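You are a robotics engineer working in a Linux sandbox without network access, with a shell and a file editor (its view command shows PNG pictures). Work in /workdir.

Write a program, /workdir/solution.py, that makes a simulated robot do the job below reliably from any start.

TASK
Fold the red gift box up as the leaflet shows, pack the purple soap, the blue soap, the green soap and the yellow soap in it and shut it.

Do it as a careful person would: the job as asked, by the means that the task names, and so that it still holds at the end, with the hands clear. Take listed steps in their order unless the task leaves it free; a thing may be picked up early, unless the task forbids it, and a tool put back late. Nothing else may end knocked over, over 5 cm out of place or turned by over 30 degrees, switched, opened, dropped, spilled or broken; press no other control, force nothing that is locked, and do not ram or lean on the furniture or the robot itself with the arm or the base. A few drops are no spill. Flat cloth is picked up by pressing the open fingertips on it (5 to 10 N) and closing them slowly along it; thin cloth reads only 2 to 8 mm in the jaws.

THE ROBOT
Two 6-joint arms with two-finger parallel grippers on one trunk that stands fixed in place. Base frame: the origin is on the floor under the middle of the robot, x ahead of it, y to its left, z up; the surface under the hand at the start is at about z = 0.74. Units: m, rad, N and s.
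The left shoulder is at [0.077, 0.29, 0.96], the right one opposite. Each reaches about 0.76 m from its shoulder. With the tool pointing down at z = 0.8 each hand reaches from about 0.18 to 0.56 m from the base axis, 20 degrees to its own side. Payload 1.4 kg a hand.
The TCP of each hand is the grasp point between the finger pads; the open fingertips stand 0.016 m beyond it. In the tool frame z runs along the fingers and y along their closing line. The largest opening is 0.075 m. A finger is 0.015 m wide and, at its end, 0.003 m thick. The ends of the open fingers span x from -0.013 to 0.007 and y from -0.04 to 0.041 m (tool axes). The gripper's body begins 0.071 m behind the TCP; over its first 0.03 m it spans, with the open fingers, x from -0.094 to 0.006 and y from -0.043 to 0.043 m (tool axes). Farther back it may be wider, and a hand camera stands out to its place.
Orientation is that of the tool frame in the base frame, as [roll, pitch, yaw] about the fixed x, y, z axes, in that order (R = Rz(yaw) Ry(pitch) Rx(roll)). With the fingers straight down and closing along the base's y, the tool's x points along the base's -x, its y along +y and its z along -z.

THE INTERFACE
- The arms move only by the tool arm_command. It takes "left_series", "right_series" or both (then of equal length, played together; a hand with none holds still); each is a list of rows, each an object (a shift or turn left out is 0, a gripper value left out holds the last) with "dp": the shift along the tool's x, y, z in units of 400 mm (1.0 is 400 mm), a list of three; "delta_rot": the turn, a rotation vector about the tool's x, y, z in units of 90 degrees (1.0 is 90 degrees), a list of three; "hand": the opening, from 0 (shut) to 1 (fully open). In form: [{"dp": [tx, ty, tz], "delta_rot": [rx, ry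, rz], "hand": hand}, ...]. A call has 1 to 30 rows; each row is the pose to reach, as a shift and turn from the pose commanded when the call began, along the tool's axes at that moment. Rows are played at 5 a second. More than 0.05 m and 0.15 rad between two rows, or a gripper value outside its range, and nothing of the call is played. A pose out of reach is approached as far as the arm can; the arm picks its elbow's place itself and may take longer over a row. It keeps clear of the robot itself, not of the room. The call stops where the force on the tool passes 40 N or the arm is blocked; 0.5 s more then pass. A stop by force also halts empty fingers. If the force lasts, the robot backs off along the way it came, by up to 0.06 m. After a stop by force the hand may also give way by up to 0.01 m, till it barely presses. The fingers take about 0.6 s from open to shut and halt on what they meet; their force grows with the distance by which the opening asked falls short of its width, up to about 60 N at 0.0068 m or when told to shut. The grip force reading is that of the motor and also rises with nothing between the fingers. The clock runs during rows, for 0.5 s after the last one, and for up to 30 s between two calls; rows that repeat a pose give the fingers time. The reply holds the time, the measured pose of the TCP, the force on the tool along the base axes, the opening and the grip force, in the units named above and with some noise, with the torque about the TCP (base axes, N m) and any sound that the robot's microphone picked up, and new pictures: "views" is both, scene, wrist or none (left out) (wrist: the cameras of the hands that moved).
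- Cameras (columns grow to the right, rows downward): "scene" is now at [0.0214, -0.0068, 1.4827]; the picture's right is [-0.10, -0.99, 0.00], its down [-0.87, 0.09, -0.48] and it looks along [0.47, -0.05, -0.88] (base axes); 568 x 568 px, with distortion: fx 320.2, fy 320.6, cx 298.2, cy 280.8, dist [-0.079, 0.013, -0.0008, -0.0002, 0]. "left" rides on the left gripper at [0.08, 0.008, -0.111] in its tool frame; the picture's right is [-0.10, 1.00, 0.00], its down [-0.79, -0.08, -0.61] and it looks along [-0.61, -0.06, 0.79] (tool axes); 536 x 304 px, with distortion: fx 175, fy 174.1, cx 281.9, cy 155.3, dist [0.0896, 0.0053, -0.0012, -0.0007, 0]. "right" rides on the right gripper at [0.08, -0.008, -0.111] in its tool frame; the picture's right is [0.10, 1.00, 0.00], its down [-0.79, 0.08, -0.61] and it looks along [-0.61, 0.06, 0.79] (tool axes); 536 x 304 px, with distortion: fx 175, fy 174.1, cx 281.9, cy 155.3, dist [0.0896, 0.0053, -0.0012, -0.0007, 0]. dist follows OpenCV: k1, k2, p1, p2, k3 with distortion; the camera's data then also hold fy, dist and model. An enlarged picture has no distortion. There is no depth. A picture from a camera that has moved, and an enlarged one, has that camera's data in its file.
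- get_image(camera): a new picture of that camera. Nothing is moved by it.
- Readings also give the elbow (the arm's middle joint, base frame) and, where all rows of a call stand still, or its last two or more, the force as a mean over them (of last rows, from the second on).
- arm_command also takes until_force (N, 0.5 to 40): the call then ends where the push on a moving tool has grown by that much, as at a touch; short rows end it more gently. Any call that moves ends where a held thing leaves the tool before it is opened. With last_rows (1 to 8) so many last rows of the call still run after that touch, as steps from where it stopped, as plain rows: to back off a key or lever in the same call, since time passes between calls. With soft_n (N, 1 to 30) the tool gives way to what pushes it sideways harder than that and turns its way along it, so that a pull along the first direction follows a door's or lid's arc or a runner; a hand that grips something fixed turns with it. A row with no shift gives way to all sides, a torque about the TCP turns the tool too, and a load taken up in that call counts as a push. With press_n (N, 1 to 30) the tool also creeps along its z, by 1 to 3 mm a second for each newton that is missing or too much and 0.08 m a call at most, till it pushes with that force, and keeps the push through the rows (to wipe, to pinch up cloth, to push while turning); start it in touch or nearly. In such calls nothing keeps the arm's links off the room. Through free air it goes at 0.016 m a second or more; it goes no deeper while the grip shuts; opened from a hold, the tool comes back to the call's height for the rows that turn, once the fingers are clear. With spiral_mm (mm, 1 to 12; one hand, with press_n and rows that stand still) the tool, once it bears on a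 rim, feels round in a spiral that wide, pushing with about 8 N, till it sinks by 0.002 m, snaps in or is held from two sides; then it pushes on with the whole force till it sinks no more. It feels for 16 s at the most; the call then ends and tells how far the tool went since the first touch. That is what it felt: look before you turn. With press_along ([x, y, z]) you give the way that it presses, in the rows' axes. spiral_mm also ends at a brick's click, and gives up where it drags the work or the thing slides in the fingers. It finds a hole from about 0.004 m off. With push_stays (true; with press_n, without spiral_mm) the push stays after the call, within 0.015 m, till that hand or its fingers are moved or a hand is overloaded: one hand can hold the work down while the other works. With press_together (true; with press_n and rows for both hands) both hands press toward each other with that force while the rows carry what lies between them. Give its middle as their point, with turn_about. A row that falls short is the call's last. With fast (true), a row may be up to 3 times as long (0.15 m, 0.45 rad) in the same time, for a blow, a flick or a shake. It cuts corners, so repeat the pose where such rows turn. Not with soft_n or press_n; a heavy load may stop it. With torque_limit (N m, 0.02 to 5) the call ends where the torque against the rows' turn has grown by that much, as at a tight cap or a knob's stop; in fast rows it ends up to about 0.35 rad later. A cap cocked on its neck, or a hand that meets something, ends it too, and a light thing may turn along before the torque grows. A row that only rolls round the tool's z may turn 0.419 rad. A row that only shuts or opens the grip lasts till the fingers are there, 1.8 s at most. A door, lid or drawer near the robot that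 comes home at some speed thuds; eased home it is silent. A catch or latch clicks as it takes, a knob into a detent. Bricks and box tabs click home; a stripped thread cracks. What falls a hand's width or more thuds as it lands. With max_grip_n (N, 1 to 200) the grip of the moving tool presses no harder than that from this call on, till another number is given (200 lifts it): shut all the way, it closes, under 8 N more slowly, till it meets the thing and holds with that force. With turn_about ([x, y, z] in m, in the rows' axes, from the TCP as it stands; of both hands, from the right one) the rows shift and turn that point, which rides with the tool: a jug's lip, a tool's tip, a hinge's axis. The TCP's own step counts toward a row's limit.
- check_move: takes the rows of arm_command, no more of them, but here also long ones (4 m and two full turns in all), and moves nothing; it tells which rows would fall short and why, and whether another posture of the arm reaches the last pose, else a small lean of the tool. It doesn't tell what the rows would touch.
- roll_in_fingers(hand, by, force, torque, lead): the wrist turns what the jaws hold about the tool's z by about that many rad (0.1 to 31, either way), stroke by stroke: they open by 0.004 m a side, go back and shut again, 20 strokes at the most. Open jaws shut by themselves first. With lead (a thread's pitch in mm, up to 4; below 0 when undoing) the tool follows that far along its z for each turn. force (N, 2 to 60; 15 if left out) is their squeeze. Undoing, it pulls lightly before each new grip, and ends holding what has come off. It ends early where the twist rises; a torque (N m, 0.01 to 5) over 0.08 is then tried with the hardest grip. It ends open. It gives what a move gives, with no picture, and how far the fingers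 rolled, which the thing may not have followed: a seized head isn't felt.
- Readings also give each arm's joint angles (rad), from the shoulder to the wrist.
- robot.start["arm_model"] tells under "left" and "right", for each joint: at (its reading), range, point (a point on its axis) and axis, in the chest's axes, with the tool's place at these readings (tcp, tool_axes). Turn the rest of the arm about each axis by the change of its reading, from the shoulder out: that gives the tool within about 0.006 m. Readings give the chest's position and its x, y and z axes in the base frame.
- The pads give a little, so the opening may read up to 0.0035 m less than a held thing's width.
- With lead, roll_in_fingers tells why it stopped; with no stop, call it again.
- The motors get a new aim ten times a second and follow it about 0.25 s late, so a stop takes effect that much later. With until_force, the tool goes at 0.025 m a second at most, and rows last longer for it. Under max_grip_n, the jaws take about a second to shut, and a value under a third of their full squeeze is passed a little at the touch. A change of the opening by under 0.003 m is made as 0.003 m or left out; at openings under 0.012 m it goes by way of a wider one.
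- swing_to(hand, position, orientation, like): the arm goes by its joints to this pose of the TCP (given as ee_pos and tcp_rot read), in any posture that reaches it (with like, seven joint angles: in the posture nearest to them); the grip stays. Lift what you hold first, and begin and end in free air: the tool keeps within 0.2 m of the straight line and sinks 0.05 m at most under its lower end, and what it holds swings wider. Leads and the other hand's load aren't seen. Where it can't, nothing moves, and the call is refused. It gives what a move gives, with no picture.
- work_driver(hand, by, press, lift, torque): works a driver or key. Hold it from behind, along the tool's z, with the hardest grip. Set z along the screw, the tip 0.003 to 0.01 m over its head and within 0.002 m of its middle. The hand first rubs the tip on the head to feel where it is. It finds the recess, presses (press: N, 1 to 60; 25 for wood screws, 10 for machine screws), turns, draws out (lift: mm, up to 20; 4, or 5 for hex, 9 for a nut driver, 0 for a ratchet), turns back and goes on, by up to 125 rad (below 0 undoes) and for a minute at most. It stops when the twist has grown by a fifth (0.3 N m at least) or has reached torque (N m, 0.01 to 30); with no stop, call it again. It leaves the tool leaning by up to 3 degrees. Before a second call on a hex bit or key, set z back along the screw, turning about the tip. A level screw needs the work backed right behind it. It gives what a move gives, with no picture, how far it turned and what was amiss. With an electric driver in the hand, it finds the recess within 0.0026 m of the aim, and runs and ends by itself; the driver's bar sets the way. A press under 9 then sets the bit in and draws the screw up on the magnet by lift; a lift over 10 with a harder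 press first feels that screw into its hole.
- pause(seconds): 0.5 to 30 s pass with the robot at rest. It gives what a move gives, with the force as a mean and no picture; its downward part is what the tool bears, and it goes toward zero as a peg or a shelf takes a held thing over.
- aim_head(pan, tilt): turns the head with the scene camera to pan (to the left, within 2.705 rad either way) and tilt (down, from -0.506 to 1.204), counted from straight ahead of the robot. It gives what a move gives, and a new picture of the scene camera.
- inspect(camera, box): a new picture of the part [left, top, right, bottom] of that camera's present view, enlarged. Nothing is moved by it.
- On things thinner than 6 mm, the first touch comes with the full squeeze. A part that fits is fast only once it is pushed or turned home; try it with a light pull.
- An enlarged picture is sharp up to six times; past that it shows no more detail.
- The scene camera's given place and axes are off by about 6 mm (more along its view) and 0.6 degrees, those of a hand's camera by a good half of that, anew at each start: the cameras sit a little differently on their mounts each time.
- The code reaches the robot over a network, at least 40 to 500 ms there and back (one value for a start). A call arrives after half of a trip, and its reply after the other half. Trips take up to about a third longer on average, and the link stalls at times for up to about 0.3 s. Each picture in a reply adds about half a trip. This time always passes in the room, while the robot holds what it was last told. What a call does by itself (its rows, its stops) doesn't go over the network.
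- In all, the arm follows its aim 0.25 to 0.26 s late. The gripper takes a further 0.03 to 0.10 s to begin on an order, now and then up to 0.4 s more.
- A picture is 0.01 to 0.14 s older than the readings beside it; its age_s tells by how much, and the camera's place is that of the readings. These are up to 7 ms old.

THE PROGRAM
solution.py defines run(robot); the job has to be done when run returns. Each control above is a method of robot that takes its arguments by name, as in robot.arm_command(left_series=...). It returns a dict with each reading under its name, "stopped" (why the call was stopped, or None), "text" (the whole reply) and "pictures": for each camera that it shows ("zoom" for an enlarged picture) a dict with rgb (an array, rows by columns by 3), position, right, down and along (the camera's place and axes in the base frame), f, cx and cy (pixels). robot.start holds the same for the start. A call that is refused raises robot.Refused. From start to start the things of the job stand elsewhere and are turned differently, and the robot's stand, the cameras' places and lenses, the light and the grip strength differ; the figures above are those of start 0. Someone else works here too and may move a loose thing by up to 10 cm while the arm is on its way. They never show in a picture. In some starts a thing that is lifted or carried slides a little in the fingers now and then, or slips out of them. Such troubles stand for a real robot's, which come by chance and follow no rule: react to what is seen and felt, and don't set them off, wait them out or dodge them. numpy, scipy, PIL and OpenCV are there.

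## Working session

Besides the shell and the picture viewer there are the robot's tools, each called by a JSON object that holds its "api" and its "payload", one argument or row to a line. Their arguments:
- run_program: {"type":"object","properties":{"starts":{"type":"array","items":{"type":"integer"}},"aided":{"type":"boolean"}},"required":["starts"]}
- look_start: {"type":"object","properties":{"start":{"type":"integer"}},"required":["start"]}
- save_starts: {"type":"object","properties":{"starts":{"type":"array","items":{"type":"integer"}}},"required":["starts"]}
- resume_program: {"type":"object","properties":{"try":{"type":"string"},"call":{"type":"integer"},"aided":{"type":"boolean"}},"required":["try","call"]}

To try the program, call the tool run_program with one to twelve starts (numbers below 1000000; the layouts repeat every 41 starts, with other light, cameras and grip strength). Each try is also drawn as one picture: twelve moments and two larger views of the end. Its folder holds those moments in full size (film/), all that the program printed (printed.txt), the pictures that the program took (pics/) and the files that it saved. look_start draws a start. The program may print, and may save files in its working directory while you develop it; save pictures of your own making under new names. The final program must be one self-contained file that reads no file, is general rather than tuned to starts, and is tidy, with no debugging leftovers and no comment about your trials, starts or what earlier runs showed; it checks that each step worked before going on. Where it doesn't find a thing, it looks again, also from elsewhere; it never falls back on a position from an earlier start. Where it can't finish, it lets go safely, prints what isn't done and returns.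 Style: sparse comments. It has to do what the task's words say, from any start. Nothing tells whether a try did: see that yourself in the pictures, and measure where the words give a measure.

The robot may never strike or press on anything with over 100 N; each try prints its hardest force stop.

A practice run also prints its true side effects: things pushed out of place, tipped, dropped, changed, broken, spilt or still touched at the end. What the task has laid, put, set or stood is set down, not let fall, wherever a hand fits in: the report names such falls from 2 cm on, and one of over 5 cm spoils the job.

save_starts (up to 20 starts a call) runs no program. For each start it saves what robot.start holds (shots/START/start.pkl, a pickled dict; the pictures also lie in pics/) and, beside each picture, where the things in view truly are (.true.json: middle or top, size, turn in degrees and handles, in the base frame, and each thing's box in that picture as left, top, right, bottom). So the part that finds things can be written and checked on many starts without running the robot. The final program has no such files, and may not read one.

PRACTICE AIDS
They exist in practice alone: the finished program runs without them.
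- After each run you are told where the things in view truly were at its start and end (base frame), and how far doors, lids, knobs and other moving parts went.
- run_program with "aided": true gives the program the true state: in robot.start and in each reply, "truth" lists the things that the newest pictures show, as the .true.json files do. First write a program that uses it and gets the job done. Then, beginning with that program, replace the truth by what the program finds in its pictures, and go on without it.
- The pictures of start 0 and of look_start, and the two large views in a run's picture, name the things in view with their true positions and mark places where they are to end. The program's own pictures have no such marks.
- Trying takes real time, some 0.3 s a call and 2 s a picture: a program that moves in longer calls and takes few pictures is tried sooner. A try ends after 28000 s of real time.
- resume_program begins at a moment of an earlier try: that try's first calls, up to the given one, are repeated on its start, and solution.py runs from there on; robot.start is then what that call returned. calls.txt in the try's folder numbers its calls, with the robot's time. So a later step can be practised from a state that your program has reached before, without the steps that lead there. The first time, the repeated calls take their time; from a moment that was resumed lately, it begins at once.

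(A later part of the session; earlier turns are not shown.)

```bash
cd /workdir && cat src/k_fold.py src/m_main.py
```

```text
class Stroke:
    """Plays one way of a path for each hand; the first hand leads. The readings tell how far its soft arm lags,
    and its force is adjusted to that."""

    def __init__(self, rig, place, *parts):
        self.rig, (self.hand, self.work, _) = rig, parts[0]
        self.helpers = [who for who, _, _ in parts[1:]]
        self.poses = {who: place @ path.poses[way] for who, path, way in parts}
        self.loads = {who: loads_at(place, path.loads[way]) for who, path, way in parts}
        self.openings = {who: path.openings for who, path, _ in parts}
        self.stops = {row for _, path, _ in parts for row in (*path.marks, *path.steered, *path.grips)}
        self.done, self.extra, self.grip = 1, np.zeros(3), 200

    def get_set(self):
        for who in self.helpers + [self.hand]:
            if not self.rig.travel(who, self.poses[who][0], self.openings[who][0]):
                raise Stopped

    def miss(self, hand=None):
        return (self.poses[hand or self.hand][self.done - 1] - self.rig.where(hand or self.hand))[:3, 3]

    def advance(self, end):
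        pushing = self.loads[self.hand].any(1)
        lasting = np.cumprod(pushing[self.done:end])[:, None]
        rows = {}
        for who in self.poses:
            poses, loads, openings = (v[who][self.done:end] for v in (self.poses, self.loads, self.openings))
            extra = self.extra * lasting * (1 if who == self.hand else -LEVEL)
            rows[who] = list(zip(self.rig.loaded(who, poses, loads[:, :3] + extra, loads[:, 3:]), openings))
        self.grip = self.work.grips.get(self.done, self.grip)
        if not self.rig.play(rows, max_grip_n=self.grip):
            raise Stopped
        self.done, self.extra = end, self.extra * lasting[-1]
        for who in self.helpers:
            miss = self.miss(who)
            if max(np.linalg.norm(miss[:2]), abs(miss[2])) > (0.012 if self.loads[who][end - 1, 2] else 0.03):
                raise Stopped

    def repeat(self):
        self.done -= 1
        self.advance(self.done + 1)

    def bear(self, hand):
        """Lifts or lowers a hand a little that doesn't bear down as hard as it should. Gives the excess force."""
        wanted = -self.loads[hand][self.done - 1, 2]
        excess = (self.rig.reply[hand + "_force"][2] - wanted - 2) * (wanted > 3)
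        self.rig.trim[hand] += UP * (excess - np.clip(excess, -2, 2)) / 4500
        return excess

    def steer(self, tolerance):
        end, axes = self.done, self.work.steered[self.done]
        push = self.loads[self.hand][end - 1, :3] * axes
        for attempt in range(4):
            miss = self.miss() * axes
            if not push.any() and (np.linalg.norm(miss) > 0.018 or self.rig.reply[self.hand + "_force"][2] > 22):
                raise Stopped
            if push.any():
                self.extra += 0.8 * self.rig.force_for(self.hand, self.poses[self.hand][end - 1], miss)
                self.extra *= 8 / max(8, np.linalg.norm(self.extra))
            else:
                self.rig.trim[self.hand] = np.clip(self.rig.trim[self.hand] + 0.8 * miss, -0.015, 0.015)
            lag = miss @ unit(push) if push.any() else 2 * np.linalg.norm(miss)
            if attempt == 3 and lag > 0.014:
                raise Stopped
            if attempt == 3 or lag < tolerance:
                return
            self.repeat()

    def latch(self):
        """The other hand bears down on the double wall, and the leading one then pinches its tabs into their slots."""
        rig, helper, opening, T = self.rig, self.helpers[0], self.rig.opening[self.hand], self.rig.aim(self.hand)

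        def pinch():
            for height, slide in ((0, 0), (0.004, -0.009), (0.004, -0.009)):
                if not rig.clicks:
                    high, low = shifted(T, height * UP), shifted(T, slide * UP)
                    rig.play({self.hand: [(high, opening)] * 2 + [(high, opening - 0.0038)] * 4
                              + [(low, opening - 0.0038)] * 3 + [(low, opening)] * 3 + [T]})

        for across, force in ((0, 27), (-4, 30), (4, 30), (-8, 30), (0, 32), (8, 32)):
            if not rig.clicks:
                start = shifted(self.poses[helper][self.done], across * MM * rig.box.T[:3, 1])
                press(rig, helper, start, force, meanwhile=pinch)
        self.done += 2
        rig.travel(helper, self.poses[helper][self.done])

    def play(self, last=None):
        work, last = self.work, last or len(self.work.boxes)
        while self.done < last:
            self.advance(min(stop for stop in (*self.stops, last) if stop > self.done))
            for who in self.helpers * 3:
                if self.bear(who) > -7:
                    break
                self.repeat()
            mark, miss = work.marks.get(self.done), self.miss()
            if (mark == "held" and np.linalg.norm(miss[:2]) > 0.016) or (mark == "press" and miss[2] > 0.011):
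                raise Stopped
            if mark == "table":
                self.poses[self.hand] = shifted(self.poses[self.hand], -np.clip(miss[2], -0.008, 0.008) * UP)
            if mark == "press":
                self.bear(self.hand)
            if mark == "latch":
                self.latch()
            if self.done in work.steered:
                self.steer(0.002 if mark == "deepest" else 0.008)


def perform(rig, job, hand, way, helpers_way):
    """Plays a job with both hands, unless the box has moved by the time they are ready."""
    stroke = Stroke(rig, rig.box.place, (hand, job.work, way), (OTHER[hand], job.helper, helpers_way))
    rig.clicks = 0
    try:
        stroke.get_set()
        if box_still_there(rig):
            stroke.play()
            rig.box = rig.box.but(job.after)
    except Stopped:
        rig.back_off(hand, OTHER[hand])


def press(rig, hand, start, force, shift=0 * UP, friction=0.4, meanwhile=None):
    """Shut fingertips bear down on a thing, and draw it along the table if a shift is given."""
    path, end = Path(np.zeros(1)), shifted(start, shift)

    def row(T, height=0, force=(0, 0, 0), **more):
        path.add(shifted(T, height * UP)[None], 0, None, force, **more)

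    row(start, 0.022)
    row(start, 0.012)
    row(start, 0.005, steer=EVERY_WAY)
    row(start, 0, -0.4 * force * UP, mark="press", times=2)
    for share in (0.6, 0.8):
        row(start, 0, -share * force * UP)
    row(start, 0, -force * UP, mark="press", times=2)
    down = len(path.poses)
    if shift.any():
        pull = force * (friction * unit(shift) - UP)
        for i, T in enumerate(between(start, end, 0.012)):
            row(T, 0, pull, mark="press" if i % 4 == 3 else None)
        row(end, 0, pull, mark="deepest", steer=LEVEL)
    row(end, 0, -force * UP)
    for height in (0, 0.012, 0.022):
        row(end, height)
    stroke = Stroke(rig, np.eye(4), (hand, path.stack(), 0))
    try:
        stroke.get_set()
        stroke.play(down)
        if meanwhile:
            meanwhile()
        stroke.play()
    except Stopped:
        rig.back_off(hand)


def drag_box(rig, goal):
    """Draws the empty box toward the goal by its base, without turning it."""
    shift = goal[:3, 3] - rig.box.place[:3, 3]
    spots = rig.rng.uniform(-1, 1, (800, 1)) * 0.04 * unit(shift) + rig.box.point(0, 0, 3)
    poses = resting(spots, leaning(rig.rng, len(spots), 45))
    options = []
    for hand in SIDE:
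        merit = np.minimum(*(rig.merit(hand, shifted(poses, d), 0, touching=True) for d in (0 * shift, shift)))
        value = np.where(merit > 0, np.minimum(merit, 12) - lean_of(poses) / 8, -99)
        options.append((value.max(), hand, np.argmax(value)))
    value, hand, k = max(options)
    if value < -90 or rig.inside():
        return False
    press(rig, hand, poses[k], 11, shift)
    rig.box = rig.box.but(T=shifted(rig.box.T, shift))
    return True


def ways_between(start, goal, bulge):
    """Ways for the box to slide, with the turn made evenly, earlier or later."""
    d = gap(start, goal)
    n = int(max((np.linalg.norm(d[:3]) + 2 * np.linalg.norm(bulge)) / 0.02, abs(d[5]) / 0.07)) + 4
    t = np.linspace(0, 1, n)
    return [pose(start[:3, 3] + np.outer(shift, d[:3]) + np.outer(np.sin(np.pi * t), bulge),
                 turn(np.outer(spin, d[3:])) @ start[:3, :3])
            for shift, spin in ((t, t), (t, t ** 3), (t ** 3, t), (t ** 0.4, t ** 4), (t ** 4, t ** 0.4))]


def way_for_box(room, box, goal, soaps):
    """The clearest of those ways and its clearance."""
    rim = rim_of(box.but(T=HOME))
    blocks = room.fixtures + list(soaps)

    def clearance(way):
        P = np.array([apply(T, rim) for T in way[1:]])
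        return min(0.015, distances(P, blocks).min(), distances(P, ROBOT_BLOCKS[1:]).min() - 0.015,
                   room.depth(way[1:, :3, 3]).min() - 0.065)

    ways = ways_between(box.place, goal, np.zeros(3))
    spare = list(map(clearance, ways))
    if max(spare) < 0.004 < clearance(ways[0][-2:]):
        for depth in (-0.035, 0.035, -0.07, 0.07):
            ways += ways_between(box.place, goal, depth * room.edge[:3, 0])
        spare += [min(0.008, clearance(way)) for way in ways[len(spare):]]
    return ways[np.argmax(spare)], max(spare)


def wall_grips(box):
    """Ways to take the box at HOME by an upright wall."""
    grips, likings = [], []
    flip, tilt, along = every((1, -1), TILTS, (-0.04, 0, 0.04))
    for name in ("side+", "side-", "front") if folded(box, "inner") else ("side+", "side-"):
        if 55 < box.angles[name] < 110:
            F = box.but(T=HOME).frames[name]
            R = frame(-F[:3, 0], flip[:, None] * F[:3, 1]) @ turn(tilt[:, None] * DEG * EY)
            height = 0.027 + 0.007 * np.abs(np.sin(tilt * DEG))
            grips.append(pose(apply(F, np.c_[height, along, 0 * along + 0.0034 * (name == "front")]), R))
            likings.append(-np.abs(tilt) / 15 - np.abs(along) * 20)
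    return np.concatenate(grips), np.concatenate(likings)


def tow_box(rig, goal):
    """Takes the box by a wall and slides it as far toward the goal as one hand can."""
    way = way_for_box(rig.room, rig.box, goal, rig.room.soap_blocks(rig.inside()))[0]
    grips, liking = wall_grips(rig.box)
    options = []
    for hand in SIDE:
        merit = rig.merit(hand, shifted(way[0] @ grips, 0.04 * UP), 0.03)
        for n, place in enumerate(way):
            box = rig.box.but(T=place @ HOME)
            merit = np.minimum(merit, rig.merit(hand, place @ grips, 0.025, box, False, rig.inside() if n else (), True) + 3)
            value = np.where(merit > 2, np.minimum(merit, 10) + liking + 40 * n / len(way), -99)
            options.append((value.max(), hand, np.argmax(value), n))
    value, hand, k, n = max(options)
    if value < -90 or n < 1:
        return False
    first, last = way[0] @ grips[k], way[n] @ grips[k]
    rig.travel(hand, shifted(first, 0.04 * UP), 0.025)
    if box_still_there(rig):
        rows = [shifted(first, 0.02 * UP), first, first] + [(first, 0)] * 3 + list(way[1:n + 1] @ grips[k])
        rows += [last] * 2 + [(last, 0.022)] * 3 + [shifted(last, 0.02 * UP), shifted(last, 0.045 * UP)]
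        if not rig.play({hand: rows}):
            rig.back_off(hand)
        rig.note(rig.box.but(T=way[n] @ HOME))
    rig.stand_aside(hand)
    return True


def move_box(rig, goal):
    """Tells whether a hand could move it at all."""
    lag = np.zeros(6)
    for attempt in range(4):
        aim = nudged(goal, lag)
        if not ((can_turn(rig.box) and tow_box(rig, aim)) or drag_box(rig, aim)):
            return attempt > 0
        expected = rig.box.place
        see_box(rig)
        d = gap(rig.box.place, goal)
        if np.linalg.norm(d[:2]) < 0.012 and (abs(d[5]) < 4 * DEG or not can_turn(rig.box)):
            break
        lag = np.clip(gap(rig.box.place, expected) * [1, 1, 0, 0, 0, 0.2], -0.02, 0.02) * [1, 1, 0, 0, 0, 5]
    return True


def nominal_jobs():
    box, jobs = Box(HOME), {}
    for name, make in MAKERS.items():
        while not folded(box, name):
            jobs[name] = make(box, name, np.random.default_rng(0))
            box = box.but(jobs[name].after)
    return jobs


def plan_places(rig, jobs, free_order=False):
    """Goes through the jobs in thought, as if the soaps were not there. Gives for each job the box before it
    and the points that the box and the fingers will pass."""
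    box, plan, names = rig.box, {}, list(jobs)
    while names:
        pair = [name for name in names[:1 + free_order] if name[:-1] == names[0][:-1]]
        ways = {name: best_way(rig, jobs[name], box.place, thorough=True) for name in pair}
        name, passed = next((name for name in pair if ways[name][0] >= GOOD), None), []
        if name is None:
            value, place, name = -99, None, names[0]
            for first in pair:
                if value < GOOD:
                    order = sorted(names, key=lambda name: name != first)
                    option = find_place(rig, [jobs[name] for name in order], box)
                    if option[0] > value:
                        (value, place), name = option, first
            if place is not None:
                passed += [box.but(T=T @ HOME).footprint() for T in way_for_box(rig.room, box, place, ())[0]]
                box = box.but(T=place @ HOME)
                ways[name] = best_way(rig, jobs[name], place, thorough=True)
        job, (_, hand, way, helpers_way) = jobs[name], ways[name]
        for path, k in ((job.work, way), (job.helper, helpers_way)) if hand else ():
            passed.append(hand_spheres(box.place @ path.poses[k], path.openings).reshape(-1, 3))
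        passed = np.concatenate(passed + [box.footprint()])
        plan[name], box = (box, passed[passed[:, 2] < TABLE + 0.04]), box.but(job.after)
        names.remove(name)
    return plan
ENOUGH = {"side": 80, "front ear": 68, "front": 22, "back ear": 89, "wing": 88, "flap": 52, "back": 19}
MAKERS = {name: make for make, names in STAGES for name in names}


def folded(box, name, tries=0):
    angles = box.angles
    if name == "inner":
        return angles["front"] > 80 and angles["rim"] + angles["inner"] > 150
    if name == "lid":
        return angles["back"] + angles["lid"] >= 23 - 2 * min(tries, 3)
    if name == "shut":
        return angles["back"] > 80 and angles["back"] + angles["lid"] > 173
    return angles[name] >= ENOUGH[name.rstrip("+-")] - 3 * min(tries, 3)


def make_way(rig, plan, names):
    """Moves the soaps out of the way of these jobs."""
    if names != ["shut"]:
        later = np.concatenate([plan[name][1] for name in names[:-1]])
        clear_the_table(rig, plan[names[0]][1], later, plan["shut"][0].but(T=plan["back"][0].T))


def better_place(rig, jobs, planned, least):
    """A place to which the box can slide past the soaps, and where the first of these jobs scores at least so."""
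    soaps = rig.room.soap_blocks(rig.inside())

    def better(place):
        return (place is not None and np.abs(gap(place, rig.box.place) * [1, 1, 0, 0, 0, 0.2]).max() > 0.012
                and way_for_box(rig.room, rig.box, place, soaps)[1] >= 0.003
                and best_way(rig, jobs[0], place, soaps, True)[0] >= least)

    if better(planned):
        return planned
    place = find_place(rig, jobs, rig.box, soaps)[1]
    return place if better(place) else None


def get_ready(rig, name, jobs, plan, seed):
    """Moves the box, or else the soaps, if the job can't be done well as things stand. Returns the job."""
    ahead = list(plan)[list(plan).index(name):]
    for least in (GOOD, GOOD - 2, GOOD - 3, GOOD - 6, GOOD - 9, GOOD - 13):
        job = MAKERS[name](rig.box.but(T=HOME), name, np.random.default_rng(seed))
        coming = {**{name: jobs[name] for name in ahead}, name: job}
        if name == "shut" or least <= GOOD - 3 or not in_the_way(rig, rig.box.footprint(), 0.005):
            score = best_way(rig, job, rig.box.place, rig.room.soap_blocks(rig.inside()), True)[0]
            if score >= least:
                return job
            place = better_place(rig, list(coming.values()), plan[name][0].place, max(least - 1, score + 2))
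            if place is not None and move_box(rig, place):
                continue
        plan.update(plan_places(rig, coming))
        make_way(rig, plan, ahead)
    raise Failed(f"there is no way to fold the {name}")


def fold(rig, name, jobs, plan):
    tried = []
    while not folded(rig.box, name, len(tried)):
        if len(tried) == 9:
            raise Failed(f"the {name} does not stay folded")
        job = get_ready(rig, name, jobs, plan, len(tried))
        for R in tried:
            job.work.liking -= 2 * np.exp(-((job.work.attitudes() - R) ** 2).sum((1, 2)) / 0.3)
        _, hand, way, helpers_way = best_way(rig, job, rig.box.place, rig.room.soap_blocks(rig.inside()), True)
        earlier = {name: rig.box.angles[name] for name in job.after}
        if hand:
            perform(rig, job, hand, way, helpers_way)
        look(rig, earlier)
        if folded(rig.box, "inner") or (rig.clicks and rig.box.angles["front"] > 78):
            rig.box = rig.box.but(LATCHED)
        tried.append(job.work.attitudes()[way])


def do_the_job(rig):
    rig.tell_anew()
    survey(rig)
    look(rig)
    for hand in SIDE:
        calibrate(rig, hand)
    jobs = nominal_jobs()
    plan = plan_places(rig, jobs, True)
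    make_way(rig, plan, list(plan))
    for name in list(plan)[:-1]:
        fold(rig, name, jobs, plan)
    pack(rig)
    fold(rig, "shut", jobs, plan)


def run(robot):
    rig = Rig(robot)
    try:
        do_the_job(rig)
        print("The box is folded, packed and shut.")
    except (Failed, robot.Refused) as trouble:
        print(f"Not done: {trouble}.")
        rig.back_off(*SIDE)
```

```bash
cd /workdir && cat src/l_soap.py
```

```text
SPOTS = [(x, y) for y in (39, -26) for x in (-40, 40)]
OPEN_FOR_SOAP, SHUT_ON_SOAP, OFF_SOAP = 0.07, 0.03, 0.053


def soap_grips(alongs=(-0.026, -0.02, -0.011, 0, 0.011, 0.02, 0.026)):
    """Poses of a hand in a soap's axes; the jaws close across its width."""
    flip, tilt, along = every((0, 180), range(-56, 57, 7), alongs)
    R = turn(flip[:, None] * DEG * UP) @ turn(tilt[:, None] * DEG * EY) @ np.diag([-1.0, 1, -1])
    height = -0.005 + 0.007 * np.abs(np.sin(tilt * DEG))
    return pose(np.c_[along, 0 * along, height], R), -np.abs(tilt) / 14 - np.abs(along) * 100


def stances(T, rolls, pitches=(0,)):
    """A soap at T, also tipped a little with one edge still down."""
    roll, pitch = every(rolls, pitches) * DEG
    R = turn(roll[:, None] * EX) @ turn(pitch[:, None] * EY)
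    return T @ pose(UP * (np.abs(R[:, 2]) @ SOAP / 2 - SOAP[2] / 2)[:, None], R), -(np.abs(roll) + np.abs(pitch)) * 12


def opening_for(rig, name):
    return OFF_SOAP + 0.005 if name in rig.inside() else OPEN_FOR_SOAP


def soap_points(T):
    return apply(T, every((-0.5, -0.17, 0.17, 0.5), (-0.5, 0, 0.5), (-0.5,)).T * SOAP)


def lowest_way(rig, name, hand, postures, grip):
    """The hand's poses by way of these postures, each as low as is clear; or None."""
    arm = rig.arm[hand]
    counts = np.abs(np.diff(postures, axis=0)).max(1) / 0.1 + np.linalg.norm(np.diff(arm.at(postures)[:, :3, 3], axis=0), axis=1) / 0.025
    poses = arm.at(np.concatenate([np.linspace(a, b, int(n) + 3) for a, b, n in zip(postures, postures[1:], counts)]))
    under = np.array([soap_points(T) for T in poses @ inv(grip)])
    drop = UP * (TABLE - under[..., 2].min(1))[:, None]
    poses, under = shifted(poses, drop), under + drop[:, None]
    if rig.room.depth(under.mean(1)).min() < 0.03:
        return None
    blocks = rig.box.blocks() + rig.room.soap_blocks([name]) + rig.room.fixtures
    heights = np.full(len(poses), np.inf)
    for height in (0.015, 0.036, 0.066, 0.085):
        todo = np.flatnonzero(np.isinf(heights))
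        todo = todo[distances(under[todo] + height * UP, blocks).min(1) > 0.012 + 0.013 * (height < 0.03)] if len(todo) else todo
        if len(todo):
            heights[todo[rig.merit(hand, shifted(poses[todo], height * UP), SOAP[1], without=[name]) > 1]] = height
    if np.isinf(heights).any():
        return None
    heights = np.max([np.pad(heights, 2, "edge")[i:i + len(heights)] for i in range(5)], 0)
    return shifted(poses, heights[:, None] * UP)


def low_way(rig, name, hand, first, last, grip):
    """The lowest way from above the soap to above its goal: straight, or round what stands between."""
    a, b = rig.arm[hand].solve(np.array([first, last]))
    middle, aside = rig.arm[hand].at((a + b) / 2), np.cross(UP, unit(gap(first, last)[:3] + 1e-6))
    vias = [[]] + [[rig.arm[hand].solve(shifted(middle, d * aside))] for d in (0.06, -0.06, 0.12, -0.12, 0.19, -0.19)]
    ways = [lowest_way(rig, name, hand, np.array([a, *via, b]), grip) for via in vias]
    return min((way for way in ways if way is not None), key=lambda way: (way[:, 2, 3] - first[2, 3]).sum(), default=None)


def any_way(rig, name, hand, first, last, grip):
    """A way over the table that may rise higher."""
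    arm, room, other = rig.arm[hand], rig.room, rig.body(OTHER[hand])
    blocks = [TOP] + rig.box.blocks() + room.soap_blocks([name]) + room.fixtures

    def spare(q):
        P = np.array([soap_points(T) for T in arm.at(q) @ inv(grip)])
        return np.minimum.reduce([room.clearance(spheres(hand, q, SOAP[1]), rig.box, [other], [name]),
                                  distances(P, blocks).min(1) - 0.012, room.depth(P.mean(1)) - 0.02])

    ends = arm.solve(shifted(np.array([first, last]), 0.04 * UP))
    way = spare(ends).min() > 0 and leeway(arm.asked(ends)).min() > 0 and find_way(*ends, spare, 0.005, rig.rng)
    return np.array([arm.at(ends[0])] + poses_along(arm, way, 0.03)) if way else None


def plan_carry(rig, name, start, goals, likings):
    """The best way to take a soap to one of these poses: the hand, its poses on the way and the goal."""
    grips, liking = soap_grips()
    starts, start_liking = stances(start, (0, -11, 11))
    options = []
    for hand in SIDE:
        merit = rig.merit(hand, starts[:, None] @ grips, opening_for(rig, name), without=[name], touching=True)
        value = np.where(merit > 0, np.minimum(merit, 8) + start_liking[:, None] + liking, -99)
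        mine = []
        for g in np.argsort(-value.max(0))[:max(24, 6000 // len(goals))]:
            s = np.argmax(value[:, g])
            if value[s, g] < -90:
                break
            merit = rig.merit(hand, goals @ grips[g], OFF_SOAP, without=[name], touching=True)
            total = np.where(merit > 0, np.minimum(merit, 8) + likings + value[s, g], -99)
            mine += [(total[k], hand, g, s, k) for k in np.argsort(-total)[:2] if total[k] > -90]
        options += sorted(mine, reverse=True)[:14]
    options.sort(reverse=True)
    for find, (_, hand, g, s, k) in [(low_way, option) for option in options] + [(any_way, option) for option in options[:4]]:
        first, last = starts[s] @ grips[g], goals[k] @ grips[g]
        way = find(rig, name, hand, first, last, grips[g])
        if way is not None:
            return hand, first, way, last, goals[k]
    return None


def take(rig, hand, first):
    """Feels with open fingers what the soap lies on, and grips it. Gives the hand's pose."""
    floor = shifted(first, -0.005 * UP)
    if not rig.play({hand: between(rig.aim(hand), floor, 0.013) + [rig.loaded(hand, floor, -2 * UP)] * 2}):
        return None
    first = shifted(first, np.clip((rig.where(hand) - floor)[2, 3], -0.008, 0.025) * UP)
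    return first if rig.play({hand: [first] + [(first, SHUT_ON_SOAP)] * 4}) else None


def carry(rig, name, offset, hand, first, way, last, goal):
    def holding():
        return SOAP[1] - 0.007 < rig.width(hand) < SOAP[1] + 0.008

    taken = take(rig, hand, offset @ first)
    done = taken is not None and holding()
    if done:
        across = between(taken, shifted(way[0], max(0, (taken - first)[2, 3]) * UP), 0.015) + list(way[1:])
        done = rig.play({hand: across}) and holding()
    if done and in_tray(rig.box, goal) and not box_still_there(rig):
        rig.play({hand: across[::-1]})
        done = False
    if done and rig.play({hand: between(way[-1], shifted(last, 0.001 * UP), 0.012) + [last]}) and holding():
        rig.play({hand: [(last, OFF_SOAP)] * 4 + between(last, shifted(last, 0.07 * UP), 0.02)})
        rig.room.soaps[name] = level(goal, TABLE + 2 * HALF_CARD * in_tray(rig.box, goal))
    else:
        if holding():
            rig.move(hand, shifted(rig.where(hand), -0.08 * UP), step=0.008, until_force=12)
        rig.back_off(hand)


def bring(rig, name, goals, likings):
    """Takes a soap to one of these poses, after a look at it from close by. Tells whether there was a way to try."""
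    for again in (False, True):
        T = rig.room.soaps[name]
        plan = len(goals) and plan_carry(rig, name, T, goals, likings)
        if not plan:
            if again:
                rig.stand_aside()
            return False
        hand, first = plan[:2]
        rig.travel(hand, shifted(first, 0.05 * UP), opening_for(rig, name))
        offset = soap_offset(rig, name, hand)
        if offset is None:
            break
        if again or np.abs(gap(T, offset @ T) * [1, 1, 0, 0, 0, 0.045]).max() < 0.007:
            carry(rig, name, offset, *plan)
            break
        rig.room.soaps[name] = level(offset @ T, T[2, 3] - SOAP[2] / 2)
    look(rig)
    return True


def packed(box, T):
    """Whether a soap lies flat in the tray and leaves room for the wings and the flap."""
    P = apply(inv(box.T), soap_points(T)) / MM
    return np.abs(P[:, 0]).max() < 82 and P[:, 1].min() > -64 and P[:, 1].max() < 83 and P[:, 2].max() < 8


def packing_hand(box):
    """The hand on the side away from the lid."""
    return min(SIDE, key=lambda hand: SIDE[hand] * box.T[1, 1])


def table_spots(rig, name, passed, hand):
    """Poses on the table near a hand that are clear of the other soaps and of these points."""
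    room, shoulder = rig.room, np.array([0.06, 0.3 * SIDE[hand], TABLE])
    middle = apply(inv(room.edge), shoulder)[1]
    depth, along, yaw = every(np.arange(0.042, 0.42, 0.02), middle + np.arange(-0.6, 0.6, 0.02), (0, 25, -25, 90))
    P = apply(room.edge, np.c_[depth, along, 0 * depth + SOAP[2] / 2])
    x, y, _ = (P - shoulder).T
    near = (np.hypot(x, y) < np.where(yaw < 90, 0.675, 0.5)) & (P[:, 0] > 0.26) & (distances(P, room.fixtures) > 0.08)
    spots = pose(P, turn((np.arctan2(y, x) + yaw * DEG)[:, None] * UP))[near & (room.depth(P) > 0.04)]
    P = np.array([soap_points(T) for T in spots])
    clear = cKDTree(passed[:, :2]).query(P[..., :2], distance_upper_bound=0.1)[0].min(1) > 0.02
    return spots[clear & (distances(P, room.soap_blocks([name])).min(1) > 0.027)]


def ease(rig, hand, spots, box, grips=None):
    """How well a hand could take a soap from each of these poses, were the other soaps gone."""
    grips, liking = grips or soap_grips((-0.011, 0.011))
    merit = rig.merit(hand, spots[:, None] @ grips, OPEN_FOR_SOAP, box, True, HUES, True)
    return np.where(merit > 0, np.minimum(merit, 8) + liking + 5, 0).max(1)


def set_down_at(rig, name, spots, liking):
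    order = np.argsort(-liking - rig.rng.uniform(0, 1, len(liking)))
    for some in (order[:100], rig.rng.permutation(order[100:])[:150]):
        goals = np.concatenate([spots[some], spots[some] @ pose(R=turn(np.pi * UP))])
        if bring(rig, name, goals, np.tile(liking[some], 2)):
            return True
    return False


def hooks(T, way, rng):
    """Poses in which the shut fingers lie over the soap's edge, so that they can draw it this way."""
    back = -way @ T[:3, :3]
    axis = np.argmax(np.abs(back[:2]) / SOAP[:2] ** 0.5)
    edge = np.clip(back * SOAP[axis] / 2 / abs(back[axis]), 0.009 - SOAP / 2, SOAP / 2 - 0.009)
    edge[axis] = np.sign(back[axis]) * SOAP[axis] / 2
    out = np.sign(back[axis]) * np.eye(3)[axis]
    R = leaning(rng, 6000, 68)
    R = R[(lean_of(R) > 40) & (R[:, :, 2] @ out > 0.4)]
    P = SHUT_FINGERS @ np.swapaxes(R, 1, 2)
    rows = np.arange(len(R))
    lowest = P[rows, np.argmin(P[..., 2], 1)]
    behind = (lowest @ out)[:, None] - P @ out - 0.009
    k = np.argmin(np.where(behind > 0, P[..., 2], 1), 1)
    good = (behind[rows, k] < 0.004) & (P[rows, k, 2] - lowest[:, 2] > 0.0028)
    return T @ pose(edge + UP * SOAP[2] / 2 - P[rows, k], R)[good]


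def draw_nearer(rig, name):
    """Draws a soap that no hand can take hold of toward one of them."""
    T, room = rig.room.soaps[name], rig.room
    blocks = rig.box.blocks() + room.soap_blocks([name]) + room.fixtures
    options = []
    for hand, angle in itertools.product(SIDE, range(-45, 46, 15)):
        shoulder = unit([0.06 - T[0, 3], 0.3 * SIDE[hand] - T[1, 3], 0])
        way = turn(angle * DEG * UP) @ shoulder
        lengths = np.arange(0.01, 0.085, 0.01)
        P = soap_points(T) + UP * 0.003 + lengths[:, None, None] * way
        free = (distances(P, blocks).min(1) > np.minimum(lengths / 2, 0.012)) & (room.depth(P).min(1) > 0.015)
        shift = 0.01 * np.cumprod(free).sum() * way
        if shift @ shoulder > 0.018:
            poses = hooks(T, way, rig.rng)
            merit = np.minimum(*(rig.merit(hand, shifted(poses, d), 0, without=[name]) for d in (0 * shift, shift)))
            value = np.where(merit > 0, np.minimum(merit, 6) - lean_of(poses) / 5, -99)
            gain = shift @ shoulder * 100 + 3 * (hand == packing_hand(rig.box))
            options += [(value[k] + gain, hand, poses[k], shift) for k in np.argsort(-value)[:1] if value[k] > -90]
    if not options:
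        return False
    _, hand, start, shift = max(options, key=lambda option: option[0])
    press(rig, hand, start, 3, shift, 1.1)
    room.soaps[name] = shifted(T, shift)
    look(rig)
    return True


def park(rig, name, passed, box):
    """Takes a soap to a spot clear of these points, from which it can be fetched when the box stands so."""
    spots = table_spots(rig, name, passed, packing_hand(box))
    value = ease(rig, packing_hand(box), spots, box)
    spots, value = spots[value > 4], value[value > 4]
    blocked = (np.linalg.norm(spots[:, None, :2, 3] - spots[:, :2, 3], axis=-1) < 0.08).sum(1)
    return set_down_at(rig, name, spots, value - 7 * blocked / max(len(spots), 1))


def fetch(rig, name, passed):
    """Brings a soap that is hard to reach better within reach of the packing hand."""
    hand = packing_hand(rig.box)
    now = ease(rig, hand, rig.room.soaps[name][None], rig.box)[0]
    if now > 9.5:
        return False
    spots = table_spots(rig, name, passed, hand)
    value = ease(rig, hand, spots, rig.box)
    return set_down_at(rig, name, spots[value > now + 2], value[value > now + 2]) or (now < 7 and draw_nearer(rig, name))


def loose_soaps(rig):
    names = [name for name, T in rig.room.soaps.items() if not (folded(rig.box, "back") and in_tray(rig.box, T))]
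    return sorted(names, key=lambda name: rig.room.soaps[name][0, 3])


def in_the_way(rig, points, margin):
    tree = cKDTree(points[:, :2])
    return [name for name in loose_soaps(rig)
            if tree.query(soap_points(rig.room.soaps[name])[:, :2])[0].min() < margin]


def clear_the_table(rig, now, later, box):
    """Moves the soaps out of the way of what comes now, and if it can be, of all that comes later too."""
    for _ in range(14):
        far = [name for name in loose_soaps(rig) if ease(rig, packing_hand(box), rig.room.soaps[name][None], box)[0] < 3]
        if not (any(any(park(rig, name, later, box) for name in group) or any(fetch(rig, name, now) for name in group)
                    for group in (far, in_the_way(rig, later, 0.011)))
                or any(park(rig, name, now, rig.box) for name in in_the_way(rig, now, 0.011))):
            return


def free_spots(rig, name):
    """Poses in the tray that are clear of the other soaps, with how much they are liked."""
    box, goals, likings = rig.box, [np.zeros((0, 4, 4))], [[]]
    for (x, y), flip in itertools.product(SPOTS, (0, np.pi)):
        T = pose(box.point(x, y, 3) + UP * SOAP[2] / 2, box.T[:3, :3] @ turn(flip * UP))
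        if distances(soap_points(T) + 0.005 * UP, rig.room.soap_blocks([name])).min() > 0.002:
            poses, liking = stances(T, (0, -12, 12), (0, -9, 9, -18, 18))
            goals.append(poses)
            likings.append(liking)
    return np.concatenate(goals), np.concatenate(likings)


def pack_one(rig, name):
    return bring(rig, name, *free_spots(rig, name))


def hand_on(rig, name):
    """Takes a soap to a spot from which fewer moves bring it into the tray."""
    grips, liking = soap_grips((-0.011, 0.011))
    spots = np.concatenate([rig.rng.permutation(table_spots(rig, name, rig.box.footprint(), hand))[:400] for hand in SIDE])
    spots = spots[np.linalg.norm(spots[:, :2, 3] - rig.room.soaps[name][:2, 3], axis=1) > 0.03]
    starts, ends = (np.array([rig.merit(hand, poses[:, None] @ grips, opening, None, True, [name], True) for hand in SIDE])
                    for poses, opening in ((spots, OPEN_FOR_SOAP), (free_spots(rig, name)[0], OFF_SOAP)))
    for moves in (1, 2):
        ends = ends.max(1, keepdims=True, initial=0)
        value = np.where((starts > 3) & (ends > 0.5), np.minimum(starts, 8) + np.minimum(ends, 5) + liking, 0).max((0, 2))
        if set_down_at(rig, name, spots[value > 2], value[value > 2]):
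            return True
        ends = starts[:, value > 2]
    return False


def make_room(rig, names):
    """Moves the box to where one of these soaps can be put in, or else anywhere away from them."""
    room, (grips, _) = rig.room, soap_grips()
    places, cost = places_around(room, rig.box, True)
    inside, corners = inv(rig.box.place) @ free_spots(rig, names[0])[0][::4], rim_of(rig.box.but(T=HOME))
    options = []
    for k in np.argsort(cost + rig.rng.uniform(0, 1.5, len(cost))):
        box = rig.box.but(T=places[k] @ HOME)
        if (cost[k] > 0.7 and box_fits(room, corners, places[k]) > 10
                and way_for_box(room, rig.box, places[k], room.soap_blocks(rig.inside()))[1] > 0.003):
            merit = [np.minimum(*(rig.merit(hand, poses[:, None] @ grips, OPEN_FOR_SOAP, box, True, HUES, True).max(0, initial=0)
                                  for poses in (np.array([room.soaps[name] for name in names]), places[k] @ inside)))
                     for hand in SIDE]
            options.append((min(np.max(merit), 5) - cost[k] / 2, k))
        if len(options) > 60:
            break
    if options:
        move_box(rig, places[max(options)[1]])


def pack(rig):
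    """Puts the soaps in one by one. Those out of reach are brought nearer; if that doesn't help, the box is moved."""
    for to_go in range(len(HUES), 0, -1):
        for attempt in range(14):
            names = [name for name in HUES if not packed(rig.box, rig.room.soaps[name])]
            if len(names) < to_go:
                break
            names = list(np.roll(names, -(attempt // 2)))
            ways = (pack_one,) if attempt % 5 == 4 else (pack_one, hand_on, draw_nearer)
            if not any(way(rig, name) for way in ways for name in names):
                make_room(rig, names)
        else:
            raise Failed("the soaps are not all in the box")
```

```bash
cd /workdir && cat src/f_see.py
```

```text
def rim_pieces(step=0.012):
    """Short pieces of the panels' outlines: the panel, both ends in its axes, and whether the card is cut there."""
    pieces = []
    for i, name in enumerate(PANELS):
        creases = [JOINT[other] for other in CREASES if PANELS[other][0] == name] + [np.eye(4)] * (name != "base")
        for a, b in zip(OUTLINE[name], np.roll(OUTLINE[name], -1, 0)):
            cut = all(np.abs(apply(inv(J), [a, b])[:, 0]).max() > 1e-4 for J in creases)
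            P = np.linspace(a, b, int(np.linalg.norm(b - a) / step) + 2)
            pieces += [(i, ends, cut) for ends in zip(P, P[1:])]
    return (np.array(v) for v in zip(*pieces))


RIM_PANEL, RIM_ENDS, RIM_CUT = rim_pieces()
RIM_FACES = RIM_ENDS[:, [0, 1, 1, 0]] + HALF_CARD * np.outer([1, 1, -1, -1], UP)
RIM_OUT = np.cross(unit(RIM_ENDS[:, 1] - RIM_ENDS[:, 0]), UP)
SLOTS = MM * np.array([[(s * x, y, 1.5) for x, y in ((32, -81.5), (68, -81.5), (68, -77.5), (32, -77.5))] for s in (1, -1)])
MIDDLES, HALVES = (np.array(v) for v in zip(*[(T[:3, 3], half) for T, half in EXTENT.values()]))


def rim_faces(F):
    return RIM_FACES @ np.swapaxes(F[RIM_PANEL, :3, :3], 1, 2) + F[RIM_PANEL, None, :3, 3]


def rim_of(box):
    return rim_faces(np.array(list(box.frames.values()))).mean(1)


def drawn(view, box, T=None):
    """Where a camera should see red: on the card's faces, but not on its cut edges."""
    T = view.T if T is None else T
    F, eye = np.array(list(box.frames.values())), T[:3, 3]
    faces = np.r_[rim_faces(F), apply(box.T, SLOTS)]
    pixels, canvas = view.project(faces, T), view.canvas()
    eyes = ((eye - F[:, :3, 3])[:, None] @ F[:, :3, :3])[:, 0]
    facing = dot(eyes[RIM_PANEL] - RIM_ENDS[:, 0], RIM_OUT) > 0
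    for i, above in enumerate(eyes[:, 2] > 0):
        fill(canvas, pixels[None, :-2][:, RIM_PANEL == i, 0 if above else 3], 255)
    fill(canvas, pixels[:-2][facing & ~RIM_CUT], 255)
    bare = np.r_[facing & RIM_CUT, True, True]
    spots = (faces[bare].mean(1) - F[:, None, :3, 3]) @ F[:, :3, :3]
    rays = eyes[:, None] - spots
    share = -spots[..., 2:] / (rays[..., 2:] + 1e-9)
    covers = (share[..., 0] > 1e-4) & (np.abs(spots + share * rays - MIDDLES[:, None]) < HALVES[:, None]).all(-1)
    fill(canvas, pixels[bare][~covers.any(0)], 70)
    return canvas


def coarse(image, scale):
    small = cv2.resize(image, None, fx=1 / scale, fy=1 / scale, interpolation=cv2.INTER_AREA)
    return cv2.GaussianBlur(np.float32(small), (5, 5), 0.8).ravel()


class Match:
    """Compares drawings with what some views show."""

    def __init__(self, views, shown):
        self.views = views
        self.shown = [np.uint8(255 * image * view.free) for view, image in zip(views, shown)]

    def look(self, drawings, scale):
        return np.concatenate([coarse(image * view.free, scale) for view, image in zip(self.views, drawings)]) / 255

    def costs(self, candidates, scale):
        shown = self.look(self.shown, scale)
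        return np.array([((self.look(drawings, scale) - shown) ** 2).sum() * scale ** 2 for drawings in candidates])

    def drawings(self, box):
        return [drawn(view, box) for view in self.views]

    def best(self, boxes):
        return boxes[np.argmin(self.costs(map(self.drawings, boxes), 4))]

    def fit(self, draw, spread, step, scales, x=None):
        """The numbers for which the drawings match best. A step is what moves them by about a pixel."""
        x = np.zeros(len(spread)) if x is None else x
        for scale in scales:
            shown, drawings = self.look(self.shown, scale), draw(x)
            J = [self.look(draw(x + d), scale) - self.look(draw(x - d), scale) for d in np.diag(step) * scale / 2]
            fatter = self.look([cv2.morphologyEx(d, cv2.MORPH_GRADIENT, np.ones((3, 3))) for d in drawings], scale)
            J = np.r_[J * (spread / step / scale)[:, None], fatter[None] / 3]
            solve = np.linalg.solve(J @ J.T + np.eye(len(J)) / scale, np.c_[J, np.eye(len(J)) / scale])
            for _ in range(2):
                x = x - (solve @ np.r_[self.look(drawings, scale) - shown, x / spread, 0])[:-1] * spread
                drawings = draw(x)
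        return x

    def misfit(self, drawings):
        """The share of the drawings' outlines along which the views show something else."""
        wrong = length = 0
        for view, shown, image in zip(self.views, self.shown, drawings):
            inside = np.uint8(image > 127)
            line = cv2.morphologyEx(inside, cv2.MORPH_GRADIENT, np.ones((2, 2))) * cv2.erode(view.free, np.ones((7, 7))) > 0
            unlike = cv2.morphologyEx(inside ^ np.uint8(shown > 127), cv2.MORPH_OPEN, np.ones((3, 3)))
            wrong, length = wrong + cv2.dilate(unlike, np.ones((5, 5)))[line].sum(), length + line.sum()
        return (wrong + 30) / (length + 30)


def red_in(*views):
    return Match(views, [view.red for view in views])


def slid(T, x):
    return nudged(T, np.r_[x[:2], 0, 0, 0, x[2]])


def fit_box(match, box, loose, scales):
    """Refines the base's pose and the angles, each as freely as loose says."""
    def changed(x):
        angles = {name: max(box.angles[name] + turn, -60 * ("ear" in name)) for name, turn in zip(loose, x[3:])}
        return box.but(angles, slid(box.T, x))

    spread = np.r_[0.03, 0.03, 0.2, list(loose.values())]
    step = np.r_[MM, MM, 0.005, [{"back": 0.4, "lid": 0.5, "front": 0.8}.get(name, 1.5) for name in loose]]
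    return changed(match.fit(lambda x: match.drawings(changed(x)), spread, step, scales))


def edges_seen(view, box, T):
    """Points on the flat blank's outline, the way across it in the picture, and where the red ends along that."""
    faces = rim_faces(np.array(list(box.frames.values())))[RIM_CUT]
    P = np.concatenate([faces[:, 0] + share * (faces[:, 1] - faces[:, 0]) for share in (0.25, 0.5, 0.75)])
    pixels = view.project(P, T)
    along = unit(view.project(P + 0.05 * np.tile(faces[:, 1] - faces[:, 0], (3, 1)), T) - pixels + 1e-9)
    across = along[:, ::-1] * [-1, 1]
    lines = np.float32(pixels[:, None] + across[:, None] * np.arange(-4.5, 4.6, 0.5)[:, None])
    red, free = (cv2.remap(np.float32(image), lines, None, cv2.INTER_LINEAR) for image in (view.red, view.free))
    good = (free.min(1) > 0.9) & (red[:, :3].min(1) > 0.7) & (red[:, -3:].max(1) < 0.3)
    return P[good], across[good], (dot(pixels, across) + (red > 0.5).sum(1) / 4 + red.sum(1) / 4 - 4.75)[good]


def fit_camera(view, box, shift, swing, scales):
    """The camera's true pose, found from the flat blank in its picture, and how uncertain its place is."""
    middle = view.T[:3, 3] + 0.8 * (view.T[2, 3] - TABLE) * view.T[:3, 2]
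    spread = np.repeat([shift, swing], 3)

    def moved(x):
        return shifted(nudged(view.T, x), (turn(x[3:]) - np.eye(3)) @ (view.T[:3, 3] - middle))

    def misfit(x):
        return np.r_[(dot(view.project(P, moved(x)), across) - ends) / 0.3, x / spread]

    x = red_in(view).fit(lambda x: [drawn(view, box, moved(x))], spread, np.repeat([MM, 0.008], 3), scales)
    for _ in range(4):
        P, across, ends = edges_seen(view, box, moved(x))
        fit = least_squares(misfit, x, loss="cauchy", x_scale=spread)
        x = fit.x
    inliers = np.abs(fit.fun) < 2
    J = approx_fprime(x, misfit, 1e-6)[inliers | (np.arange(len(inliers)) >= len(P))]
    return moved(x), np.sqrt(np.trace(np.linalg.inv(J.T @ J)[:3, :3])) / inliers.mean() ** 4


GRID = 0.005
PLAN = np.stack(np.meshgrid(np.arange(-0.3, 1.1, GRID), np.arange(-1, 1, GRID), [TABLE], indexing="ij"), -1)[:, :, 0]


def search_box(view, box, turns):
    """Where on the table the box, turned by one of these angles, covers most red."""
    shown, best = view.at(2 * view.red - 1, PLAN), (-np.inf, None)
    patch = np.stack(np.meshgrid(*[np.arange(-72, 73) * GRID] * 2, [-HALF_CARD], indexing="ij"), -1)[:, :, 0] + box.T[:3, 3]
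    for angle in turns:
        turned = box.but(T=slid(box.T, [0, 0, angle]))
        shadow = np.zeros(patch.shape[:2], np.uint8)
        for block in turned.blocks():
            fill_hull(shadow, (view.on_plane(view.project(block_points(*block)), TABLE) - patch[0, 0])[:, 1::-1] / GRID, 1)
        score = cv2.filter2D(shown, -1, np.float32(shadow), borderType=cv2.BORDER_CONSTANT)
        if score.max() > best[0]:
            best = (score.max(), pose(PLAN.reshape(-1, 3)[np.argmax(score)] + HALF_CARD * UP, turned.T[:3, :3]))
    return box.but(T=best[1])


def search_angles(match, box, names):
    """The few likeliest sets of angles for these panels."""
    step = (3, 6, 11)[len(names) - 1]
    grid = every(*[np.arange(-51 * ("ear" in name), 112 if "ear" in name or "wing" in name else 100, step)
                   for name in names]).T
    if "rim" in names:
        # Unless it is latched, the rolled wall springs well back.
        grid = grid[(grid[:, 0] > 70) | ((grid[:, 1] < 60) & (grid[:, 2] < 80))]
    boxes = [box] + [box.but(zip(names, angles)) for angles in grid]
    costs = match.costs(map(match.drawings, boxes), 4)
    costs[1:] += 0.3 * np.abs(grid - [box.angles[name] for name in names]).sum(1)
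    return [boxes[k] for k in np.argsort(costs)[:len(names)]]


CHAINS = ("front", "rim", "inner"), ("back", "lid")


def fit_angles(match, box, earlier):
    groups = [next((chain for chain in CHAINS if name in chain), (name,)) for name in earlier]
    groups = sorted(set(groups), key=groups.index)
    for group in groups * min(len(groups), 2):
        box = match.best([fit_box(match, X, dict.fromkeys(group, 8), (8, 4)) for X in search_angles(match, box, group)])
    loose = {name: 5 if name in earlier else 2 for name in CREASES if name in earlier or box.angles[name]}
    return fit_box(match, box, loose, (4, 2, 2))


def find_box(view, box, earlier):
    """The box as the view shows it, and how badly that fits. Some panels may still stand as they did earlier."""
    match = red_in(view)
    box = match.best([box.but(earlier), box])
    moved = match.best([fit_box(match, X, {}, (16, 8, 4)) for X in (box, search_box(view, box, np.arange(-4, 5) * 0.1))])
    unsure = earlier and np.abs(gap(box.T, moved.T) * [1, 1, 0, 0, 0, 0.2]).max() > 0.004
    box = match.best([fit_angles(match, X, earlier) for X in ([moved, box] if unsure else [moved])])
    # The rim is too narrow for its own angle to show.
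    both = box.angles["rim"] + box.angles["inner"]
    rim = np.interp(both, [0, 30, 70, 115, 180], [0, 9, 24, 50, 86])
    return box.but({"rim": rim, "inner": both - rim}), match.misfit(match.drawings(box))


def wood_in(view, box):
    """Where the view shows the table's top, which has the colour that is seen around the blank."""
    blank = cv2.dilate(drawn(view, box), np.ones((5, 5))) > 0
    around = (cv2.dilate(np.uint8(blank), np.ones((41, 41))) > 0) & ~blank & (view.free > 0) & (view.tints[..., 1] > 0.08)
    tint, light = np.median(view.tints[around], 0), view.rgb[..., 0] / np.median(view.rgb[around, 0])
    share = view.tints @ tint / (tint @ tint)
    like = (np.abs(share - 1.3) < 0.75) & (np.linalg.norm(view.tints - share[..., None] * tint, axis=-1) < 0.1) & (light > 0.4)
    like = cv2.morphologyEx(np.uint8(like & ~blank) * view.free, cv2.MORPH_OPEN, np.ones((3, 3)))
    count, parts = cv2.connectedComponents(like)
    near = [k for k in range(1, count) if (around & (parts == k)).sum() > 30]
    far = [k for k in range(1, count) if (parts == k).sum() > 300 and np.median(light[parts == k]) > 0.8]
    rim = (cv2.erode(like, np.ones((3, 3))) < like) & (cv2.erode(view.free * ~blank, np.ones((5, 5))) > 0)
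    return np.isin(parts, near), np.isin(parts, near + far), rim


def find_table(view, box, room):
    """Notes the table's front edge and its size. Returns where the view shows its top."""
    near, wood, rim = wood_in(view, box)
    P, everywhere, rim = (view.on_plane(np.argwhere(mask)[:, ::-1], TABLE) for mask in (near, wood, rim & wood))

    def straightness(R):
        return sum((np.unique(np.floor(rim @ way / 0.005 + phase), return_counts=True)[1] ** 2).sum()
                   for way in R.T[:2] for phase in (0, 0.5))

    R = max(turn(np.arange(0, 90, 0.25)[:, None] * DEG * UP), key=straightness)
    R = min((R @ turn(k * np.pi / 2 * UP) for k in range(4)), key=lambda R: np.ptp(everywhere @ R[:, 0]) - 0.01 * (box.T[:3, 3] @ R[:, 0]))
    front, back = np.percentile(P @ R[:, 0], [0.05, 99.95])
    along = (everywhere @ R)[np.abs(everywhere @ R[:, 0] - (front + back) / 2) < (back - front) / 2, 1]
    room.edge, room.deep, room.ends = pose(R[:, 0] * (front + 0.003) + TABLE * UP, R), back - front, (along.min(), along.max())
    return wood


def leaflet_block(foot, thickness):
    return foot @ pose(R=turn(34 * DEG * EY)) @ pose([thickness / 2, 0, 0.165]), np.array([thickness / 2, 0.21, 0.165])


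def find_leaflet(view, box, room, wood):
    """The middle of the leaflet's foot, from the gap that it leaves in the table's top."""
    view.free *= (view.shape(apply(room.edge, every((0.1, room.deep - 0.01), room.ends, (0,)).T)) > 0) & (drawn(view, box) == 0)
    match = Match([view], [~wood])

    def draw(foot):
        return [view.shape(block_points(*leaflet_block(foot, 0.004)))]

    feet = room.edge @ pose(every(np.arange(0.2, room.deep - 0.08, 0.02), np.arange(*room.ends, 0.03), (0,)).T)
    foot = feet[np.argmin(match.costs(map(draw, feet), 4))]
    return slid(foot, match.fit(lambda x: draw(slid(foot, x)), np.array([0.03, 0.03, 0.03]), np.array([0.003, 0.003, 0.01]), (4, 2, 1)))


def level(T, height):
    return pose(np.r_[T[:2, 3], height + SOAP[2] / 2], frame(UP, T[:3, 0]))


def in_tray(box, T):
    return np.abs(apply(inv(box.T), T[:3, 3])[:2]).max() < 0.085


def find_soap(view, name, box, room, about=None):
    """Where the view shows this soap lying flat, and how badly that fits."""
    shown = cv2.morphologyEx(np.uint8(view.coloured(name)) * view.free, cv2.MORPH_OPEN, np.ones((2, 2)))
    pixels = np.argwhere(shown)[:, ::-1]
    P = view.on_plane(pixels, TABLE + 0.8 * SOAP[2]) if len(pixels) else np.zeros((0, 3))
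    likely = room.depth(P) > 0.012 if about is None else np.linalg.norm(P - about, axis=1) < 0.06
    area = likely * (np.linalg.norm(P - view.T[:3, 3], axis=1) / view.f[0]) ** 2
    if area.sum() < 0.15 * SOAP[0] * SOAP[1]:
        return None, np.inf
    middle = max(P[likely][spaced(likely.sum(), 40)], key=lambda p: area[np.linalg.norm(P - p, axis=1) < 0.04].sum())
    # Specks on the card's cut edges may look yellow.
    part = cv2.connectedComponents(shown)[1][shown > 0]
    near = (np.linalg.norm(P - middle, axis=1) < 0.075) & (np.bincount(part, area)[part] > 40 * MM ** 2)
    if not near.any():
        return None, np.inf
    shown[:] = 0
    fill_hull(shown, pixels[near], 1)
    middle = pose((P[near].min(0) + P[near].max(0)) / 2)
    match = Match([view.toward(middle[:3, 3], box)], [shown])

    def draw(T):
        return [view.shape(block_points(T, SOAP / 2 - 0.7 * MM))]

    options = [slid(level(middle, TABLE + 2 * HALF_CARD * in_tray(box, middle)), [0, 0, k * np.pi / 12]) for k in range(12)]
    size = np.sqrt(shown.sum() / 250)
    scales = [2 ** max(0, round(np.log2(size * k))) for k in (1.5, 0.75, 0.4)]
    fits = [slid(T, match.fit(lambda x: draw(slid(T, x)), np.array([0.03, 0.03, 0.5]), np.array([0.003, 0.003, 0.1]) / size, scales))
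            for T in np.array(options)[np.argsort(match.costs(map(draw, options), scales[0]))[:3]]]
    costs = match.costs(map(draw, fits), scales[-1])
    return fits[np.argmin(costs)], costs.min() / shown.sum()
```

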